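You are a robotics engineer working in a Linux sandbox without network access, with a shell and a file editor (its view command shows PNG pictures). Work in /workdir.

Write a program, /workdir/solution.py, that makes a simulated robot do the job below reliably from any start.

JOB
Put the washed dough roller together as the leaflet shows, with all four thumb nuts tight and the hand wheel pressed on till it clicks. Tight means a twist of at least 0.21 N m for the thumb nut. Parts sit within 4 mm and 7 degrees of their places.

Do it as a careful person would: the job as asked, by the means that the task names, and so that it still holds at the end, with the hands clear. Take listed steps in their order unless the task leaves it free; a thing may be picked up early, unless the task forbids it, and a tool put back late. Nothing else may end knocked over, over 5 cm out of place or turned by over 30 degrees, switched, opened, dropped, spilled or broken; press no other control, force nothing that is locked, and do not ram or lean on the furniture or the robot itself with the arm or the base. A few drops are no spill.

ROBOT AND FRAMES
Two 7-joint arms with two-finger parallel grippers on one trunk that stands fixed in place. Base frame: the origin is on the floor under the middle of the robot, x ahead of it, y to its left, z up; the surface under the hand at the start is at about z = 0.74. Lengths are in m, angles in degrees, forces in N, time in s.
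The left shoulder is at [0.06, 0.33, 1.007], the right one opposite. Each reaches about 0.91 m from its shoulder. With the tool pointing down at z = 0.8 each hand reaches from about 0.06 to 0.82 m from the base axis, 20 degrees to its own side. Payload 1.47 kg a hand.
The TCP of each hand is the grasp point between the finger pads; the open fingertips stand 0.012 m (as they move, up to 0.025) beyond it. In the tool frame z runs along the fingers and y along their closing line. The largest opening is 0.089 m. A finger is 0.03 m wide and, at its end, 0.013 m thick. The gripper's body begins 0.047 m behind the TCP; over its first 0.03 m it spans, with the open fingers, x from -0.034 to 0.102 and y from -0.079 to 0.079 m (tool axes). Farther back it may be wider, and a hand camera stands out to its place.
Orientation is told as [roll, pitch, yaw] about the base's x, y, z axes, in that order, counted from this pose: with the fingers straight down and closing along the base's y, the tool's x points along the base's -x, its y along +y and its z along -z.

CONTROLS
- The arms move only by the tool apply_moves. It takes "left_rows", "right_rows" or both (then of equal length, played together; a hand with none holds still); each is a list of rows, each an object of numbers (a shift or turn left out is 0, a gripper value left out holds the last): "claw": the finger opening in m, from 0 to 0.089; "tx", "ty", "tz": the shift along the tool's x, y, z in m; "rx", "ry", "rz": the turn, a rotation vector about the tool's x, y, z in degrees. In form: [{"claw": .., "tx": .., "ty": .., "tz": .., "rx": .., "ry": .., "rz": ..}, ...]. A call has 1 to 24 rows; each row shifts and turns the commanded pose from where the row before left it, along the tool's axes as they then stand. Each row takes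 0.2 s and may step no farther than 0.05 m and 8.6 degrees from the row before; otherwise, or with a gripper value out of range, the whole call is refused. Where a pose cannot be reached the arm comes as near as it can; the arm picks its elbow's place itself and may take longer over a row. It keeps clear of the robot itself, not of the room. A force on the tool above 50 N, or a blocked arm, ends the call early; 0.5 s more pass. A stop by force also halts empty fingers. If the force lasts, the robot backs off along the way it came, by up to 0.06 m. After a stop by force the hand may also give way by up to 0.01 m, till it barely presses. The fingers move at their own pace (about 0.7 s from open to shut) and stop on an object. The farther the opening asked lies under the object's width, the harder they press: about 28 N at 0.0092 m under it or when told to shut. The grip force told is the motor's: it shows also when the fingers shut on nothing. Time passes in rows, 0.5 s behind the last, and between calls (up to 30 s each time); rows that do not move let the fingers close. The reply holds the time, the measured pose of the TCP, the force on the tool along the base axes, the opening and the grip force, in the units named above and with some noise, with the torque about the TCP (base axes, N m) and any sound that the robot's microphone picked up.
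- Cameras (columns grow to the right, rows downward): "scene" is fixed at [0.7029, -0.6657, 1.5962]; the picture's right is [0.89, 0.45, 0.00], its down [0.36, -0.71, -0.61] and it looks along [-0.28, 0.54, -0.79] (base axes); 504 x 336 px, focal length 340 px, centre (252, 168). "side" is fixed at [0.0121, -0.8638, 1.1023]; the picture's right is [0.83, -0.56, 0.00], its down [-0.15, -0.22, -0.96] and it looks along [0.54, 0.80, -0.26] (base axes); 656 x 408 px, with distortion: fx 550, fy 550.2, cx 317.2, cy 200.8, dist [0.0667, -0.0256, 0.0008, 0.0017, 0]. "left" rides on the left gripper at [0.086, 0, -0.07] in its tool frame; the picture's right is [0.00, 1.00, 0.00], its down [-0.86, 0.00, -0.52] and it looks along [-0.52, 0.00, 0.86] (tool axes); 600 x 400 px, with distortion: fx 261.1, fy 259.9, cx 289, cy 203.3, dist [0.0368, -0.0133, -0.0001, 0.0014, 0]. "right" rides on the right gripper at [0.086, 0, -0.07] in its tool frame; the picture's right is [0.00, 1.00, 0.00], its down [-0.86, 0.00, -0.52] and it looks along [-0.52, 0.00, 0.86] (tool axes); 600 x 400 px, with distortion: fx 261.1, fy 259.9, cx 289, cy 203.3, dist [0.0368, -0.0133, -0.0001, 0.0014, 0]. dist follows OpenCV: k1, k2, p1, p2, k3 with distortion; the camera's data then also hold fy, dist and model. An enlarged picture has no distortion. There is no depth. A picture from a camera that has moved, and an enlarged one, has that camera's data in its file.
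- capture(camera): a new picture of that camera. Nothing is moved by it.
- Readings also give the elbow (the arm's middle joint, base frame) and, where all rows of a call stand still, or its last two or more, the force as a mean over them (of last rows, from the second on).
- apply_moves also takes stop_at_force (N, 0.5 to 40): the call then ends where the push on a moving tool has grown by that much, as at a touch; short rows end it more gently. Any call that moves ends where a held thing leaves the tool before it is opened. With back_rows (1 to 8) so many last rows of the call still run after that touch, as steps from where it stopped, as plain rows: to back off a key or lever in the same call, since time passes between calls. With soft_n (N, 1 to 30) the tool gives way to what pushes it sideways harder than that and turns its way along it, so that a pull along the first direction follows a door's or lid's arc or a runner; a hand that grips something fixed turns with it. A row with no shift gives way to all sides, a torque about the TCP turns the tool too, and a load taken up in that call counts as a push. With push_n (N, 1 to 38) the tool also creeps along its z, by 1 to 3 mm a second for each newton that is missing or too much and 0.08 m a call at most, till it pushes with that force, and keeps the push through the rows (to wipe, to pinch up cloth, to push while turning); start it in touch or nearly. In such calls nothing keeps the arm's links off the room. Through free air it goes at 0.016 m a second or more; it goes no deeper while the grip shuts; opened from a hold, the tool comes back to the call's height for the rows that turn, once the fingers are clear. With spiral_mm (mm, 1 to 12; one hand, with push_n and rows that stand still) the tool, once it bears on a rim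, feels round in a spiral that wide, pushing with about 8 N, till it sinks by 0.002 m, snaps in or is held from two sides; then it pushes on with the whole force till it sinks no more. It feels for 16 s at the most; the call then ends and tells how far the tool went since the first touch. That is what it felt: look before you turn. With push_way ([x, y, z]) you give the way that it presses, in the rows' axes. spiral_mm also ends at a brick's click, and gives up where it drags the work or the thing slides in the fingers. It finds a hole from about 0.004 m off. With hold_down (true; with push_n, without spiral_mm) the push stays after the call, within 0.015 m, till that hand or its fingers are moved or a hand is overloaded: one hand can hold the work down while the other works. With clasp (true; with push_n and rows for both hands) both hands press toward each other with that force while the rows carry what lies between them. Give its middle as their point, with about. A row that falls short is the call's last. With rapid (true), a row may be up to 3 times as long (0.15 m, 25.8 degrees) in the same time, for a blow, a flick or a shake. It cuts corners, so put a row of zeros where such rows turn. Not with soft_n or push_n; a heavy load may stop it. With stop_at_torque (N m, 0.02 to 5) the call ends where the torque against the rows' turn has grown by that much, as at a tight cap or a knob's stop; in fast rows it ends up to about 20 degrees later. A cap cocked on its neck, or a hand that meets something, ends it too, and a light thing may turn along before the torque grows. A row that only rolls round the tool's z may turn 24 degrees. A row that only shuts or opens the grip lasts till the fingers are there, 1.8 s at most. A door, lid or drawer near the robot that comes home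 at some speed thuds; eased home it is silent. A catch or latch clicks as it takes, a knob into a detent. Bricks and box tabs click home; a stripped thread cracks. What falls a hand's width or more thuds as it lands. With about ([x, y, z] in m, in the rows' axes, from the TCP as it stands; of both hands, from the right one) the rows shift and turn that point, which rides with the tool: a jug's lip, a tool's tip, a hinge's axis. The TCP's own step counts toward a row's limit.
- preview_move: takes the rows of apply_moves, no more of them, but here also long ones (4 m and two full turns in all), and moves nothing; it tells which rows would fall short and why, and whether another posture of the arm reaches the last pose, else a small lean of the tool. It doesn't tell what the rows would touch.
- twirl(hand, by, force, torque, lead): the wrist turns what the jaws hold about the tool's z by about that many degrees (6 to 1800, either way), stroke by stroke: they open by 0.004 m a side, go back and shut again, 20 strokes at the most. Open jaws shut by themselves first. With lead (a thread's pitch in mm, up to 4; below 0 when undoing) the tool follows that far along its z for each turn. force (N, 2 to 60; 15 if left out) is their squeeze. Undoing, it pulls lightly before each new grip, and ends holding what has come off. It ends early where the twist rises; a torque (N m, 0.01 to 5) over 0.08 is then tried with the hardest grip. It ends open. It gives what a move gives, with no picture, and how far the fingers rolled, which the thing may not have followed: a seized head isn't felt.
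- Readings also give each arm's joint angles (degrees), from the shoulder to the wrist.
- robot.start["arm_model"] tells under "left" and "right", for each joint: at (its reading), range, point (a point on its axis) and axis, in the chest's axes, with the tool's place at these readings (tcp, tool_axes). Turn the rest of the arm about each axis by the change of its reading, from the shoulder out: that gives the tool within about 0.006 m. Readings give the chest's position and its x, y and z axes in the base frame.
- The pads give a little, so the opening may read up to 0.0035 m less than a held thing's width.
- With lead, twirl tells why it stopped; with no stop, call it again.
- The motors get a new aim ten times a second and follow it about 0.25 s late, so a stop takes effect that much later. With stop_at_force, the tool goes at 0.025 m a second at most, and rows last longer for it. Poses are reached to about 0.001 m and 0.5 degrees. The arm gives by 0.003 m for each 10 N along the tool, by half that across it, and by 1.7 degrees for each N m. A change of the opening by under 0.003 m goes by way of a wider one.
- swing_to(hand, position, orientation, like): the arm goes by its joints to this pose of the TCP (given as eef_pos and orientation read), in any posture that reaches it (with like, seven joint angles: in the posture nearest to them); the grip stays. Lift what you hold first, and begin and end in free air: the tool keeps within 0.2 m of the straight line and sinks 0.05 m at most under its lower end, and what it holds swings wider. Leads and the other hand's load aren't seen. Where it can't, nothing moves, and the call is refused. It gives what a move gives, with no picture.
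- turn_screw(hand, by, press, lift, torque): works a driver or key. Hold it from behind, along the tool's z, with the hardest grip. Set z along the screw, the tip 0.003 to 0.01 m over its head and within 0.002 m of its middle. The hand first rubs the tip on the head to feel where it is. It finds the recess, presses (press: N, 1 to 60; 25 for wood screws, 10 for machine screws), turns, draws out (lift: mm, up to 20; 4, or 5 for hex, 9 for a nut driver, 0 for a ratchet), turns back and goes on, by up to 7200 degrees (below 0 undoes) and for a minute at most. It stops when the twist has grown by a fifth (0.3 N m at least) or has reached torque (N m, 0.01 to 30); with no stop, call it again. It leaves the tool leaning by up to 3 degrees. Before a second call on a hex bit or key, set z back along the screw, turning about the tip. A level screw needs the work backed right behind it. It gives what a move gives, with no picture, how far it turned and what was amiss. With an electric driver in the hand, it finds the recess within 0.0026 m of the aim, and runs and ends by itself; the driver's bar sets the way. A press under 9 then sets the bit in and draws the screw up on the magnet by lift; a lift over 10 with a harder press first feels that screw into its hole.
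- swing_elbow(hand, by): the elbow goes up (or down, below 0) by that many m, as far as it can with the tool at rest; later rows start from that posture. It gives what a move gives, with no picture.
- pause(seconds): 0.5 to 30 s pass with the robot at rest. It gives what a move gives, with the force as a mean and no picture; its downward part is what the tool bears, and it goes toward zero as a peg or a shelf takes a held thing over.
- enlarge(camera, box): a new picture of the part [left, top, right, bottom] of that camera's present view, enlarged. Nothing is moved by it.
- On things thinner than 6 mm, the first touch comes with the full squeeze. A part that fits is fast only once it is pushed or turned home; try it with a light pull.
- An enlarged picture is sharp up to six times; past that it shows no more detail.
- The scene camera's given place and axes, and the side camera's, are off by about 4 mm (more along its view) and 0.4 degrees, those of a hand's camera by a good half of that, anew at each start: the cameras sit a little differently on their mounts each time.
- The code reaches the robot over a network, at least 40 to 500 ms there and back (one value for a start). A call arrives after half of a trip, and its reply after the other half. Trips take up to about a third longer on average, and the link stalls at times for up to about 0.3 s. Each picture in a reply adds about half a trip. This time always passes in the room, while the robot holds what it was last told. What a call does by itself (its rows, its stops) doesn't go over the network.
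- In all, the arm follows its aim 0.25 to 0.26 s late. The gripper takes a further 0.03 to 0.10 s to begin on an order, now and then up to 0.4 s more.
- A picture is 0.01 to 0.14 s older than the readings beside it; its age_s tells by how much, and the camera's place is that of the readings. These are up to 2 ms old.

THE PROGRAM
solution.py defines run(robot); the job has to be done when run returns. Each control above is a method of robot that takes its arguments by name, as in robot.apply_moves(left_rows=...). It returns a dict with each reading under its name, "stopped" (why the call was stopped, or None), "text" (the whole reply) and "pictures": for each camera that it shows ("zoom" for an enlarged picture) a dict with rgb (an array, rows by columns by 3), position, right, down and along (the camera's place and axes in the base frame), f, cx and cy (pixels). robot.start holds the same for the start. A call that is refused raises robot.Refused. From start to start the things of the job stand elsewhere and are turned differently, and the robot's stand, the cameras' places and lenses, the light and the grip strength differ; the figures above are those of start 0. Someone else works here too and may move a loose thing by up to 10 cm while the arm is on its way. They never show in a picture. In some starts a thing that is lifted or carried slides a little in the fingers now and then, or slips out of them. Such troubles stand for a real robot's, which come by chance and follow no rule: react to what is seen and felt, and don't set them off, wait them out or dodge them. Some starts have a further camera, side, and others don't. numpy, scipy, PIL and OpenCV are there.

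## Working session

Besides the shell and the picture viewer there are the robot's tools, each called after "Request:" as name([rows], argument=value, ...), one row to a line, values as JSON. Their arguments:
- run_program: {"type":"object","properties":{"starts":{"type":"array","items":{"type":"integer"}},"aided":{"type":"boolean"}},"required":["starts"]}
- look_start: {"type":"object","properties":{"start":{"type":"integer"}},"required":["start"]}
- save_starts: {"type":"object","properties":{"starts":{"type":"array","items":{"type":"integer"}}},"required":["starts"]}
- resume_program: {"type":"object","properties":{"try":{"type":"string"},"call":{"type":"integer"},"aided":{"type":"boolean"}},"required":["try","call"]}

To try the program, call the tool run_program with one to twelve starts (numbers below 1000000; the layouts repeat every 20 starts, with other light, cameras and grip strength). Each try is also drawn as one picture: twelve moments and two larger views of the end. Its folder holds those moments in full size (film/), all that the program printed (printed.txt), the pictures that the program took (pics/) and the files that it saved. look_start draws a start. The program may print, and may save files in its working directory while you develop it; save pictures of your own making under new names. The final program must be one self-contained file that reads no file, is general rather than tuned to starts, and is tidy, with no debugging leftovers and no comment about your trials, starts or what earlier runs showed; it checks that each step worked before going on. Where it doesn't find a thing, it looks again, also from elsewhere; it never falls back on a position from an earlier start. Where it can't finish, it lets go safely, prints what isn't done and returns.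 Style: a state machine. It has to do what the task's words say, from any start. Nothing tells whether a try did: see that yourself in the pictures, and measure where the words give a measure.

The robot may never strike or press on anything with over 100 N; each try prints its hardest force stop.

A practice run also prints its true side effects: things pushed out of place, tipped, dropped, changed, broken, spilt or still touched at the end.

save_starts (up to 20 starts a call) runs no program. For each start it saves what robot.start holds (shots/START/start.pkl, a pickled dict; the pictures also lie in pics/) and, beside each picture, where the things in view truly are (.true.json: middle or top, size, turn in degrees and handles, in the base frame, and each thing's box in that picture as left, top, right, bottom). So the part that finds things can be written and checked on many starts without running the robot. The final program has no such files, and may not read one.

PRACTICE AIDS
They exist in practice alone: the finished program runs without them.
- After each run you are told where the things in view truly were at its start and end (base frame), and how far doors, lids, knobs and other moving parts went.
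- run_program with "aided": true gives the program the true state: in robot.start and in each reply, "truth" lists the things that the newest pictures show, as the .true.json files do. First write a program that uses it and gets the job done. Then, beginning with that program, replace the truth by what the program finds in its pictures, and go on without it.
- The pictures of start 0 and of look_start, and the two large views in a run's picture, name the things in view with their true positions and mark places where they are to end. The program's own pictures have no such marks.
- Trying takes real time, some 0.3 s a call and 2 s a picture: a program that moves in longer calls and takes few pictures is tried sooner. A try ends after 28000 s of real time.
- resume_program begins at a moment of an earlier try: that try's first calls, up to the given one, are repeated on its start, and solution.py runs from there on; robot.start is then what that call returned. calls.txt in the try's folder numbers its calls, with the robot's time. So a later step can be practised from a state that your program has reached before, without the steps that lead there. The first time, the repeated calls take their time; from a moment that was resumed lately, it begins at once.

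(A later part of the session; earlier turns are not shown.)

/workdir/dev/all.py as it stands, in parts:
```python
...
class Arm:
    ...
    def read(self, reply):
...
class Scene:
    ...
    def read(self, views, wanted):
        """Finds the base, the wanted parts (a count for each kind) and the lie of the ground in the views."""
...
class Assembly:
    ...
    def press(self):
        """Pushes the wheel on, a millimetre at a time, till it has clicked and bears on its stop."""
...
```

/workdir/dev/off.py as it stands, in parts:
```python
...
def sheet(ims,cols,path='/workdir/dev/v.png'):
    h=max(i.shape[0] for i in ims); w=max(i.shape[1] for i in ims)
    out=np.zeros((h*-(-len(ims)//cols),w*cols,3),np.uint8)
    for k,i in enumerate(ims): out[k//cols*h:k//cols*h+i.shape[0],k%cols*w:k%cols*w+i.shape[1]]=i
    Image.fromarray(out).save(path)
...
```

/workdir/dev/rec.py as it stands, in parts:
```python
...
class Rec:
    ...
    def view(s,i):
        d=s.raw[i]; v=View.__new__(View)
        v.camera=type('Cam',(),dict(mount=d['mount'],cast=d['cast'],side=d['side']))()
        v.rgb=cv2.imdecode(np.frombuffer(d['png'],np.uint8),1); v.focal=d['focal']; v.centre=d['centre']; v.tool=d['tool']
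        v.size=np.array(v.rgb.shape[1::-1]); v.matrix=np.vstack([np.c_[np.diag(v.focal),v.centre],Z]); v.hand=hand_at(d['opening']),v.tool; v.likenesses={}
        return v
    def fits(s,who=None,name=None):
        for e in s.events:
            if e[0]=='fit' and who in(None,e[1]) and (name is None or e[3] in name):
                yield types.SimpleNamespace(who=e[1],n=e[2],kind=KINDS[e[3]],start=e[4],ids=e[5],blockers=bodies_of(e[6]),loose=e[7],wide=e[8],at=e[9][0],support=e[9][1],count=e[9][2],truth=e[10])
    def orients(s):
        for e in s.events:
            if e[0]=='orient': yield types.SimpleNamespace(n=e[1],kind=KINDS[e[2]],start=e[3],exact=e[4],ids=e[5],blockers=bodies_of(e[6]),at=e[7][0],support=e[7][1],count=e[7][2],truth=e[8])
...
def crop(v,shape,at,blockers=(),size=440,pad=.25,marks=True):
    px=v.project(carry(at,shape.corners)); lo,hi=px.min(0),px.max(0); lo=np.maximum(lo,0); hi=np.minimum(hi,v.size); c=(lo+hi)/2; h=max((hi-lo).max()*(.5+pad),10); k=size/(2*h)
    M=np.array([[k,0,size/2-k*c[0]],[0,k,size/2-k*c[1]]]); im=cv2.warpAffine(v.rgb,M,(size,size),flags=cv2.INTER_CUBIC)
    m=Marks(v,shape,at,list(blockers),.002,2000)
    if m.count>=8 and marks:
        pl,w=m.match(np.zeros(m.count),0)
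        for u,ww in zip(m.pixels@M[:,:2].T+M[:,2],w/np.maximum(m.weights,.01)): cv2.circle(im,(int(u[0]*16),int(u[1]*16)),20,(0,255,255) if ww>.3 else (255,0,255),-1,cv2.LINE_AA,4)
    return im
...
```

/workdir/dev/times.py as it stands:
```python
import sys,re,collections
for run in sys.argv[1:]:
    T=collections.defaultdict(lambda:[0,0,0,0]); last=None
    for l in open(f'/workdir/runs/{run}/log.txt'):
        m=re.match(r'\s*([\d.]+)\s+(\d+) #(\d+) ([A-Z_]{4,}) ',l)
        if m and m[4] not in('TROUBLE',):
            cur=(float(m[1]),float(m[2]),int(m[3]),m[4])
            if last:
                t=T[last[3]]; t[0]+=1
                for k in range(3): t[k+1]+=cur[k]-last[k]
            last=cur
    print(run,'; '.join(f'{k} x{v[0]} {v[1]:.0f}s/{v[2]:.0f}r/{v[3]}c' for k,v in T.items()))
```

Request:
run_program(starts=[1,2,3,19], aided=true)

```text
start 1: the program ran to its end; ended at 1292 s after 616 calls; force stops 0; side effects: none; picture: runs/020_start1/film.png
truly, at the start (base frame, m): roller base middle [0.49, 0.089, 0.821], turned 12.0 degrees; steel roller middle [0.381, 0.4, 0.769], turned -180.0 degrees; wooden roller middle [0.456, 0.41, 0.769], turned -180.0 degrees; side frame middle [0.56, -0.09, 0.81], turned -90.0 degrees; gap block middle [0.562, -0.348, 0.756], turned -31.0 degrees; top block middle [0.324, -0.01, 0.753], turned 41.0 degrees; top bar middle [0.615, 0.485, 0.761], turned -180.0 degrees; feed table middle [0.535, 0.491, 0.762], turned -90.0 degrees; side frame middle [0.56, -0.16, 0.81], turned -90.0 degrees; gap block middle [0.474, -0.065, 0.765], turned 168.0 degrees; top block middle [0.321, -0.224, 0.753], turned -73.0 degrees; top bar middle [0.615, 0.335, 0.761], turned -180.0 degrees; feed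 table middle [0.492, 0.27, 0.762], turned 179.0 degrees; hand wheel middle [0.561, -0.262, 0.775], turned 178.0 degrees; thumb nut middle [0.325, -0.072, 0.747], turned 134.0 degrees; thumb nut middle [0.47, -0.241, 0.756], turned -93.0 degrees
truly, at the end (base frame, m): roller base middle [0.49, 0.088, 0.821], turned 12.0 degrees; steel roller middle [0.481, 0.086, 0.794], turned 102.0 degrees; wooden roller middle [0.491, 0.088, 0.841], turned 102.0 degrees; side frame middle [0.407, 0.071, 0.815], turned -168.0 degrees; gap block middle [0.407, 0.071, 0.818], turned 12.0 degrees; top block middle [0.574, 0.106, 0.862], turned 12.0 degrees; top bar middle [0.406, 0.07, 0.882], turned 12.0 degrees; feed table middle [0.479, 0.14, 0.817], turned -168.0 degrees; side frame middle [0.573, 0.106, 0.815], turned -168.0 degrees; gap block middle [0.574, 0.107, 0.818], turned -168.0 degrees; top block middle [0.407, 0.071, 0.862], turned 12.0 degrees; top bar middle [0.573, 0.106, 0.882], turned 12.0 degrees; feed table middle [0.501, 0.036, 0.817], turned -168.0 degrees; hand wheel middle [0.369, 0.063, 0.794], turned -78.0 degrees; thumb nut middle [0.566, 0.141, 0.894], turned 99.0 degrees; thumb nut middle [0.399, 0.106, 0.894], turned -72.0 degrees
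Trouble in trying to bring it before its seat: the thumb nut keeps shifting in the fingers
The dough roller is put together.
sim 1292 s, real 2054 s, cpu 102 s, 616 calls, 253 MB

start 2: the program ran to its end; ended at 1339 s after 625 calls; force stops 0; side effects: none; picture: runs/020_start2/film.png
truly, at the start (base frame, m): roller base middle [0.42, 0.16, 0.821], turned -90.0 degrees; steel roller middle [0.333, 0.448, 0.769], turned 180.0 degrees; wooden roller middle [0.408, 0.459, 0.769], turned 180.0 degrees; side frame middle [0.51, -0.04, 0.81], turned -90.0 degrees; gap block middle [0.295, -0.314, 0.756], turned 25.0 degrees; top block middle [0.292, 0.11, 0.753], turned 156.0 degrees; top bar middle [0.568, 0.533, 0.761], turned 180.0 degrees; feed table middle [0.511, 0.566, 0.762], turned 92.0 degrees; side frame middle [0.51, -0.11, 0.81], turned -90.0 degrees; gap block middle [0.276, -0.26, 0.756], turned 146.0 degrees; top block middle [0.424, -0.054, 0.762], turned 25.0 degrees; top bar middle [0.567, 0.383, 0.761], turned 180.0 degrees; feed table middle [0.487, 0.377, 0.762], turned -90.0 degrees; hand wheel middle [0.511, -0.212, 0.775], turned 178.0 degrees; thumb nut middle [0.437, -0.309, 0.747], turned -173.0 degrees; thumb nut middle [0.583, 0.219, 0.747], turned 101.0 degrees
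truly, at the end (base frame, m): roller base middle [0.42, 0.16, 0.821], turned -90.0 degrees; steel roller middle [0.421, 0.151, 0.794], turned 180.0 degrees; wooden roller middle [0.419, 0.16, 0.841], turned 0.0 degrees; side frame middle [0.42, 0.245, 0.815], turned -90.0 degrees; gap block middle [0.42, 0.246, 0.818], turned 90.0 degrees; top block middle [0.42, 0.075, 0.862], turned 90.0 degrees; top bar middle [0.42, 0.075, 0.882], turned 90.0 degrees; feed table middle [0.475, 0.159, 0.817], turned 90.0 degrees; side frame middle [0.419, 0.075, 0.815], turned -90.0 degrees; gap block middle [0.419, 0.075, 0.818], turned 90.0 degrees; top block middle [0.42, 0.246, 0.862], turned 90.0 degrees; top bar middle [0.421, 0.245, 0.882], turned 90.0 degrees; feed table middle [0.367, 0.159, 0.817], turned -90.0 degrees; hand wheel middle [0.42, 0.036, 0.794], turned 0.0 degrees; thumb nut middle [0.384, 0.075, 0.894], turned 122.0 degrees; thumb nut middle [0.456, 0.075, 0.894], turned 90.0 degrees
Trouble in trying to slide it in: the side frame cannot be brought home in this grip
Trouble in trying to choose the next part and look at it closely: no side frame is to be seen
The dough roller is put together.
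sim 1339 s, real 2095 s, cpu 152 s, 625 calls, 235 MB

start 3: the program ran to its end; ended at 1040 s after 498 calls; force stops 0; side effects: none; picture: runs/020_start3/film.png
truly, at the start (base frame, m): roller base middle [0.473, -0.01, 0.821], turned 166.0 degrees; steel roller middle [0.381, 0.25, 0.769], turned -180.0 degrees; wooden roller middle [0.456, 0.26, 0.769], turned -180.0 degrees; side frame middle [0.56, -0.24, 0.81], turned -90.0 degrees; gap block middle [0.426, -0.218, 0.765], turned -179.0 degrees; top block middle [0.645, -0.351, 0.755], turned 24.0 degrees; top bar middle [0.615, 0.335, 0.761], turned -180.0 degrees; feed table middle [0.535, 0.341, 0.762], turned -90.0 degrees; side frame middle [0.56, -0.31, 0.81], turned -90.0 degrees; gap block middle [0.328, -0.299, 0.756], turned 126.0 degrees; top block middle [0.367, -0.145, 0.753], turned -102.0 degrees; top bar middle [0.615, 0.185, 0.761], turned -180.0 degrees; feed table middle [0.535, 0.179, 0.762], turned -90.0 degrees; hand wheel middle [0.561, -0.412, 0.775], turned 178.0 degrees; thumb nut middle [0.445, -0.449, 0.756], turned -44.0 degrees; thumb nut middle [0.556, -0.165, 0.747], turned -27.0 degrees
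truly, at the end (base frame, m): roller base middle [0.473, -0.01, 0.821], turned 166.0 degrees; steel roller middle [0.465, -0.008, 0.794], turned 76.0 degrees; wooden roller middle [0.474, -0.01, 0.841], turned -104.0 degrees; side frame middle [0.391, 0.009, 0.815], turned -14.0 degrees; gap block middle [0.392, 0.01, 0.818], turned 166.0 degrees; top block middle [0.391, 0.009, 0.862], turned 166.0 degrees; top bar middle [0.391, 0.01, 0.882], turned -14.0 degrees; feed table middle [0.487, 0.042, 0.817], turned 166.0 degrees; side frame middle [0.556, -0.031, 0.815], turned -14.0 degrees; gap block middle [0.557, -0.031, 0.818], turned 166.0 degrees; top block middle [0.556, -0.031, 0.862], turned -14.0 degrees; top bar middle [0.556, -0.031, 0.882], turned 166.0 degrees; feed table middle [0.46, -0.064, 0.817], turned 166.0 degrees; hand wheel middle [0.353, 0.019, 0.794], turned 75.0 degrees; thumb nut middle [0.547, -0.066, 0.894], turned 9.0 degrees; thumb nut middle [0.382, -0.025, 0.894], turned -71.0 degrees
The dough roller is put together.
sim 1040 s, real 1687 s, cpu 85 s, 498 calls, 228 MB

start 19: the program ran to its end; ended at 1414 s after 633 calls; force stops 0; side effects: none; picture: runs/020_start19/film.png
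truly, at the start (base frame, m): roller base middle [0.431, 0.146, 0.821], turned 87.0 degrees; steel roller middle [0.282, 0.471, 0.769], turned 178.0 degrees; wooden roller middle [0.357, 0.478, 0.769], turned 178.0 degrees; side frame middle [0.46, -0.04, 0.81], turned -90.0 degrees; gap block middle [0.34, -0.076, 0.765], turned -24.0 degrees; top block middle [0.546, -0.25, 0.754], turned -66.0 degrees; top bar middle [0.52, 0.546, 0.761], turned 178.0 degrees; feed table middle [0.44, 0.556, 0.762], turned -92.0 degrees; side frame middle [0.46, -0.11, 0.81], turned -90.0 degrees; gap block middle [0.309, -0.018, 0.765], turned -4.0 degrees; top block middle [0.23, -0.058, 0.754], turned 52.0 degrees; top bar middle [0.513, 0.396, 0.761], turned 178.0 degrees; feed table middle [0.433, 0.394, 0.762], turned -92.0 degrees; hand wheel middle [0.46, -0.212, 0.775], turned 178.0 degrees; thumb nut middle [0.443, -0.283, 0.752], turned -110.0 degrees; thumb nut middle [0.387, -0.268, 0.756], turned 1.0 degrees
truly, at the end (base frame, m): roller base middle [0.431, 0.146, 0.821], turned 87.0 degrees; steel roller middle [0.431, 0.137, 0.794], turned 177.0 degrees; wooden roller middle [0.43, 0.146, 0.841], turned -3.0 degrees; side frame middle [0.435, 0.231, 0.815], turned -93.0 degrees; gap block middle [0.427, 0.062, 0.818], turned -93.0 degrees; top block middle [0.427, 0.062, 0.862], turned -93.0 degrees; top bar middle [0.436, 0.231, 0.882], turned 87.0 degrees; feed table middle [0.377, 0.148, 0.817], turned -92.0 degrees; side frame middle [0.427, 0.061, 0.815], turned -93.0 degrees; gap block middle [0.435, 0.232, 0.818], turned 87.0 degrees; top block middle [0.435, 0.232, 0.862], turned 87.0 degrees; top bar middle [0.427, 0.061, 0.882], turned 87.0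 degrees; feed table middle [0.484, 0.144, 0.817], turned -93.0 degrees; hand wheel middle [0.424, 0.023, 0.794], turned -3.0 degrees; thumb nut middle [0.462, 0.059, 0.894], turned -176.0 degrees; thumb nut middle [0.399, 0.233, 0.894], turned 72.0 degrees
Trouble in trying to choose the next part and look at it closely: the right hand did not get there (out of reach)
Trouble in trying to choose the next part and look at it closely: the right hand did not get there (out of reach)
The dough roller is put together.
sim 1414 s, real 2173 s, cpu 107 s, 633 calls, 247 MB
```

```bash
cd /workdir; python3 dev/brief.py 020_start1 020_start2 020_start3 020_start19; python3 dev/times.py 020_start3; grep -h "preview\|REFUSED" runs/020_*/log.txt | cut -c1-260 | head
```

```text
020_start1 sfe:0.8/0.9 sfe:0.8/1.4 srr:0.7/0.9 gbk:0.7/1.2 gbk:0.7/1.0 fte:0.7/1.0 fte:0.7/1.1 wrr:0.7/1.3 tbk:0.7/0.7 tbk:0.7/2.0 tbr:0.7/1.1 tbr:0.8/0.5 tnt:0.7/1.2 tnt*3:0.6/0.6 !#444:carry ('thumb nut keeps shifting in fingers') down S tnt:0.6/0.1 tnt*5:0.7/0.3 hwl:0.6/1.7
020_start2 sfe*5: !#43:insert ('side frame cannot be brought home in this grip') down S REF sfe:0.8/1.0 !#95:choose ('no side frame is to be seen') S sfe:0.8/1.3 srr:0.7/1.7 down gbk:0.7/1.3 gbk:0.7/0.4 fte:0.7/1.3 fte:0.8/1.2 wrr:0.5/3.7,0.5/1.4,0.5/5.6,0.5/9.4,0.2/3.6,0.2/5.0,0.2/3.0,0.2/1.2,0.2/4.7,0.1/3.1,0.1/4.8 tbk:0.8/0.5 tbk:0.6/1.7 tbr:0.7/0.5 tbr*3:0.7/1.5 tnt:0.7/0.6 tnt:0.7/0.9 tnt:0.7/0.6 tnt:0.7/0.8 hwl:0.7/2.0
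020_start3 sfe:0.8/1.5 sfe:0.8/1.4 srr:0.6/1.3 gbk:0.7/1.4 gbk:0.7/0.2 fte:0.8/1.3 fte:0.7/1.3 wrr:0.5/1.2 tbk:0.6/1.5 tbk:0.7/1.0 tbr:0.8/0.9 tbr:0.7/0.6 tnt:0.7/0.9 tnt:0.7/0.4 tnt:0.6/1.1 tnt:0.7/0.5 hwl:0.6/2.5
020_start19 sfe:0.8/1.0 sfe:0.8/1.1 srr:0.7/1.0 gbk:0.7/1.1 gbk:0.7/0.9 fte:0.8/1.2 fte:0.8/0.8 wrr:0.5/3.2 tbk:0.6/0.9 tbk:0.7/1.0 tbr*3:0.8/0.7 tbr*3:0.7/1.3 tnt*3:0.6/1.9 tnt:0.7/0.9 REF !#441:choose ('right hand did not get there (out of reach)') S tnt:0.7/0.4 REF !#523:choose ('right hand did not get there (out of reach)') S tnt:0.7/0.3 hwl:0.6/1.9
020_start3 SURVEY x1 37s/99r/22c; CHOOSE x18 52s/78r/39c; PLAN x17 11s/58r/20c; PICK x17 268s/256r/125c; CARRY x17 88s/159r/52c; INSERT x17 161s/243r/54c; RELEASE x17 55s/66r/30c; CHECK x17 70s/123r/71c; TIGHTEN x4 283s/570r/74c; PRESS x1 12s/32r/10c
  959.0  1481 #440    REFUSED swing_to it found no way there; nothing moved {'hand': 'right', 'position': [0.1289721539227473, -0.252242266150799, 0.9456744570169205], 'orientation': [0.0, -1.2722218725854067e-14, -126.93817897496216], 'like': [48.369192915118
 1153.0  1765 #522    REFUSED swing_to it found no way there; nothing moved {'hand': 'right', 'position': [0.1553607723212858, -0.37013288404809946, 0.9406744570169207], 'orientation': [0.0, -1.2722218725854067e-14, 152.56602280838098], 'like': [-22.8327822340
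  202.7   289 #82    REFUSED swing_to it found no way there; nothing moved {'hand': 'left', 'position': [0.44523862005321163, 0.24498748094065267, 1.037304286889315], 'orientation': [0.0, -1.2722218725854067e-14, 179.90363204812462], 'like': [12.42298287458997
```

```bash
cd /workdir && cat > dev/lg.sh <<'E'
#!/bin/bash
# lg.sh run from to : log lines between call numbers
awk -v a=$2 -v b=$3 '{n=substr($3,2)+0; if(n>=a&&n<=b) print}' /workdir/runs/$1/log.txt | sed -e 's/^ *\([0-9]*\)\.[0-9] *[0-9]* //' -e 's/  */ /g' -e "s/{'stop_at_force': \([0-9.]*\)}/sf\1/" -e "s/{'stop_at_torque': \([0-9.]*\)}/st\1/" -e 's/\[ /[/g' -e "s/0r {'hand'.*'like[^}]*}/swing/" -e 's/ T\[[^]]*\]//' -e 's/ e\[[^]]*\]//' -e 's/stopped in row.*was asked.*/STOP/' -e 's/; the commanded.*//' -e 's/ o\[\([^]]*\)\]/ o(\1)/' -e 's/ yaw [-0-9.]* tilt.*//' | sed -e "s/hardest press.*stops so far: [0-9]*//" | cut -c1-${W:-200}
E
W=150 dev/lg.sh 020_start2 22 50 | grep -v "measure base" | awk '!(/fit measure/ && ++k%2==0)'; grep "scene \[" runs/020_start2/log.txt | sed -e "s/'//g" | grep -o "side frame, [^)]*\|#[0-9]*" | tr '\n' ' '
```

```text
#22 r 1r p[240.7 -498.9 1080.4] o(0. -0.1 119.9) F[0.1 -0.1 -0.1] w88.8 
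#23 plan left cost 0.8 grip p[0. 25. 110.] z[0. 0. -1.] w0.02 open 0.038 pick 0.0 goal [-85. 0. 14.] 0.5s
#23 PICK side frame
#24 l 24r p[533. -110.4 913.1] o(-0.3 -0.3 -179.7) F[0.2 -0.8 -0.3] w88.9 
#25 l 1r p[533.1 -110.6 913.2] o(-0.2 -0.2 -179.8) F[-0.2 -0.1 -0.1] w37.5 
#26 fit pick side frame v[12] sup 0.60 n 106 d[-3.1 2.1 -1.7] r[-0.4 0.2 0.2] err [-3.3 2.5 -0.8]
#26 fit pick side frame v[12] sup 0.61 n 106 d[-0.3 -0. -0.2] r[-0. 0.1 0. ] err [-3.5 2.5 -1. ]
#27 l 8r sf5 p[532.3 -105.7 864.7] o(0.2 0. -179.8) F[0.2 -0.3 -0.2] w37.5 
#28 l 5r sf5 p[531.5 -106.8 858. ] o(0.4 -0.6 -179.4) F[-0.1 0.1 -0.1] w37.5 
#29 l 1r p[531.5 -107.1 857.9] o(0.5 -0.5 -179.5) F[0.1 -0.4 0.2] w20.0 
#30 l 6r p[532. -107.3 882.4] o(0.4 -0.5 -179.4) F[-0.4 0.4 -1.6] w20.0 
#30 CARRY side frame
#31 l 7r p[530.5 -107.6 1032. ] o(0.4 -0.5 -179.4) F[-0.1 -0.1 -0.8] w20.0 
#32 l 15r p[443.8 245.8 1035.1] o(-0.1 -0.1 -179.9) F[-0.2 0.4 -1.6] w20.0 
#33 fit measure side frame v[13] sup 0.26 n 154 d[0.2 0.8 -0.6] r[0.6 -0.2 0.2] err [-3.7 0.6 -2.4]
#34 l swing p[434. 246.3 1023.5] o(1.1 3.2 178.5) F[0.5 0.8 -1.5] w20.0 
#35 fit measure side frame v[14] sup 0.35 n 151 d[0.3 -0. 0.6] r[-0.3 0.1 0.2] err [3.4 -0.3 10.8]
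#35 INSERT side frame
#36 l 5r sf5 p[433.8 245.7 1006.1] o(0.3 3.2 178.2) F[-0.5 0.6 0.5] w20.0 
#37 l 24r sf5 p[433.8 245.5 1005.9] o(0.2 3.2 178.2) F[-0.7 -0.6 -1.8] w20.0 STOP
#38 l 7r {'stop_at_force': np.float64(12.0)} p[433.9 244.9 1011.4] o(0.9 3.1 177.7) F[0. 0.1 -1.6] w20.0 
#39 fit measure side frame v[15] sup 0.40 n 151 d[0.3 -0.1 0.5] r[-0.1 0.1 0.1] err [2.7 -0.1 10.8]
#40 l 4r sf5 p[433.7 245.7 1006. ] o(0.5 3.1 178. ) F[-0.5 0.2 1.6] w20.0 
#41 l 24r sf5 p[433.4 245.9 1005.6] o(0.5 3.1 178.3) F[1.1 0.7 -1.2] w20.0 STOP
#42 l 7r {'stop_at_force': np.float64(12.0)} p[433.7 245.9 1010.9] o(0.5 3.2 177.8) F[-0.1 0.1 -2. ] w20.0 
#43 fit measure side frame v[16] sup 0.43 n 151 d[0.2 -0.1 0.7] r[0. 0.2 0.1] err [3.5 -0.1 11.8]
#43 TROUBLE insert Trouble('the side frame cannot be brought home in this grip')
#43 SET_DOWN side frame
#44 l 3r p[434. 245.4 1023.8] o(0.2 3.7 177.8) F[-0. 0.1 -1.4] w20.0 
#45 l swing p[522.1 -106.6 1024.8] o(0.8 3. 178.3) F[0.6 1. -1.6] w20.0 
#46 l 7r p[521.8 -108.3 899.7] o(0.7 3. 178.3) F[-0. 0.1 -2.1] w20.0 
#47 l 7r sf3 p[521.7 -107.5 872.9] o(0.7 3. 178.3) F[0. -0.1 -1.7] w20.0 STOP
#48 l 1r p[521.7 -107.6 873.2] o(0.4 3.4 178.2) F[-0.3 -0.2 -0.6] w29.0 
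#49 l 7r p[521.5 -107.5 903. ] o(0.4 3.4 178.2) F[0.1 0. 0.4] w29.0 
#49 RECOVER side frame
#50 l 10r p[521.6 -106.4 1009.7] o(0.4 3.4 178.2) F[0.4 0. 0.4] w29.0 
#50 SURVEY side frame
#20 side frame, [510, -110, 811] #70 side frame, [510, -40, 810] #116 side frame, [506, -109, 822] 
```

```bash
cd /workdir && cat > dev/show.py <<'E'
"""show.py run size pad cols view:kindprefix[:k] ... -> dev/v.png (k-th fit of that kind using that view, default last)"""
exec(open('/workdir/dev/rec.py').read())
R=Rec(sys.argv[1]); size=int(sys.argv[2]); pad=float(sys.argv[3]); ims=[]
for a in sys.argv[5:]:
    p=a.split(':'); i=int(p[0])
    if len(p)==1: ims.append(cv2.resize(R.view(i).rgb,(size*3//2,size),interpolation=cv2.INTER_AREA)); continue
    fs=[f for f in [*R.fits(),*R.orients()] if i in f.ids and f.kind.name.startswith(p[1])]
    f=fs[int(p[2]) if len(p)>2 else -1]; ims.append(crop(R.view(i),f.kind.shape,f.at,f.blockers,size=size,pad=pad))
sheet(ims,int(sys.argv[4]))
E
python3 dev/show.py 020_start2 400 .25 3 12:side 13:side:0 14:side:1; grep "scene \[" runs/020_start2/log.txt | head -1 | sed -e "s/'//g" | cut -c1-600;  W=150 dev/lg.sh 020_start2 33 35 | grep "measure side"
```

```text
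   36.5    99 #20   scene [(base, [419, 161, 746]), (side frame, [510, -110, 811]), (steel roller, [330, 451, 766]), (feed table, [511, 560, 765]), (feed table, [487, 371, 769]), (top bar, [566, 533, 765]), (hand wheel, [512, -201, 775]), (thumb nut, [288, 53, 747]), (thumb nut, [351, -285, 752]), (thumb nut, [438, -305, 747]), (thumb nut, [582, 221, 747]), (gap block, [296, -313, 756]), (gap block, [272, -261, 756]), (top block, [424, -53, 762]), (top block, [296, 109, 753])] front 0.2505
#33 fit measure side frame v[13] sup 0.26 n 154 d[0.2 0.8 -0.6] r[0.6 -0.2 0.2] err [-3.7 0.6 -2.4]
#33 fit measure side frame v[13] sup 0.34 n 150 d[6.7 0.1 11.1] r[0.9 3.1 1.9] err [2.8 -0.1 9.3]
#35 fit measure side frame v[14] sup 0.35 n 151 d[0.3 -0. 0.6] r[-0.3 0.1 0.2] err [3.4 -0.3 10.8]
#35 fit measure side frame v[14] sup 0.40 n 149 d[0.9 0.1 4.6] r[0.3 -0.5 0.7] err [3.9 -0.1 14.9]
```

View /workdir/dev/v.png

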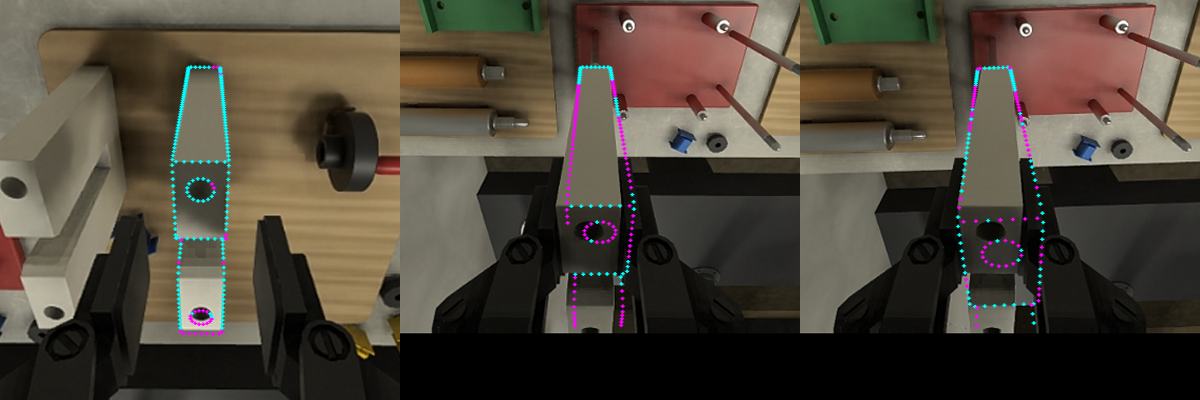

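```bash
cd /workdir && ls && ls runs | tail -20 && wc -l src/*
```

```text
__pycache__
build.sh
dev
pics
runs
shots
solution.py
src
start0
009_start7
009_start8
010_start0
011_start0
012_start0
013_start0
014_start0
015_start0
016_start0
017_start0
017_start11
018_start0
018_start10
018_start19
018_start4
019_start0
020_start1
020_start19
020_start2
020_start3
  112 src/00_head.py
  130 src/10_shapes.py
  239 src/11_parts.py
  175 src/20_arm.py
  136 src/30_camera.py
  182 src/32_fit.py
  157 src/34_find.py
   68 src/36_relief.py
  181 src/40_scene.py
  136 src/45_plan.py
  473 src/50_job.py
 1989 total
```

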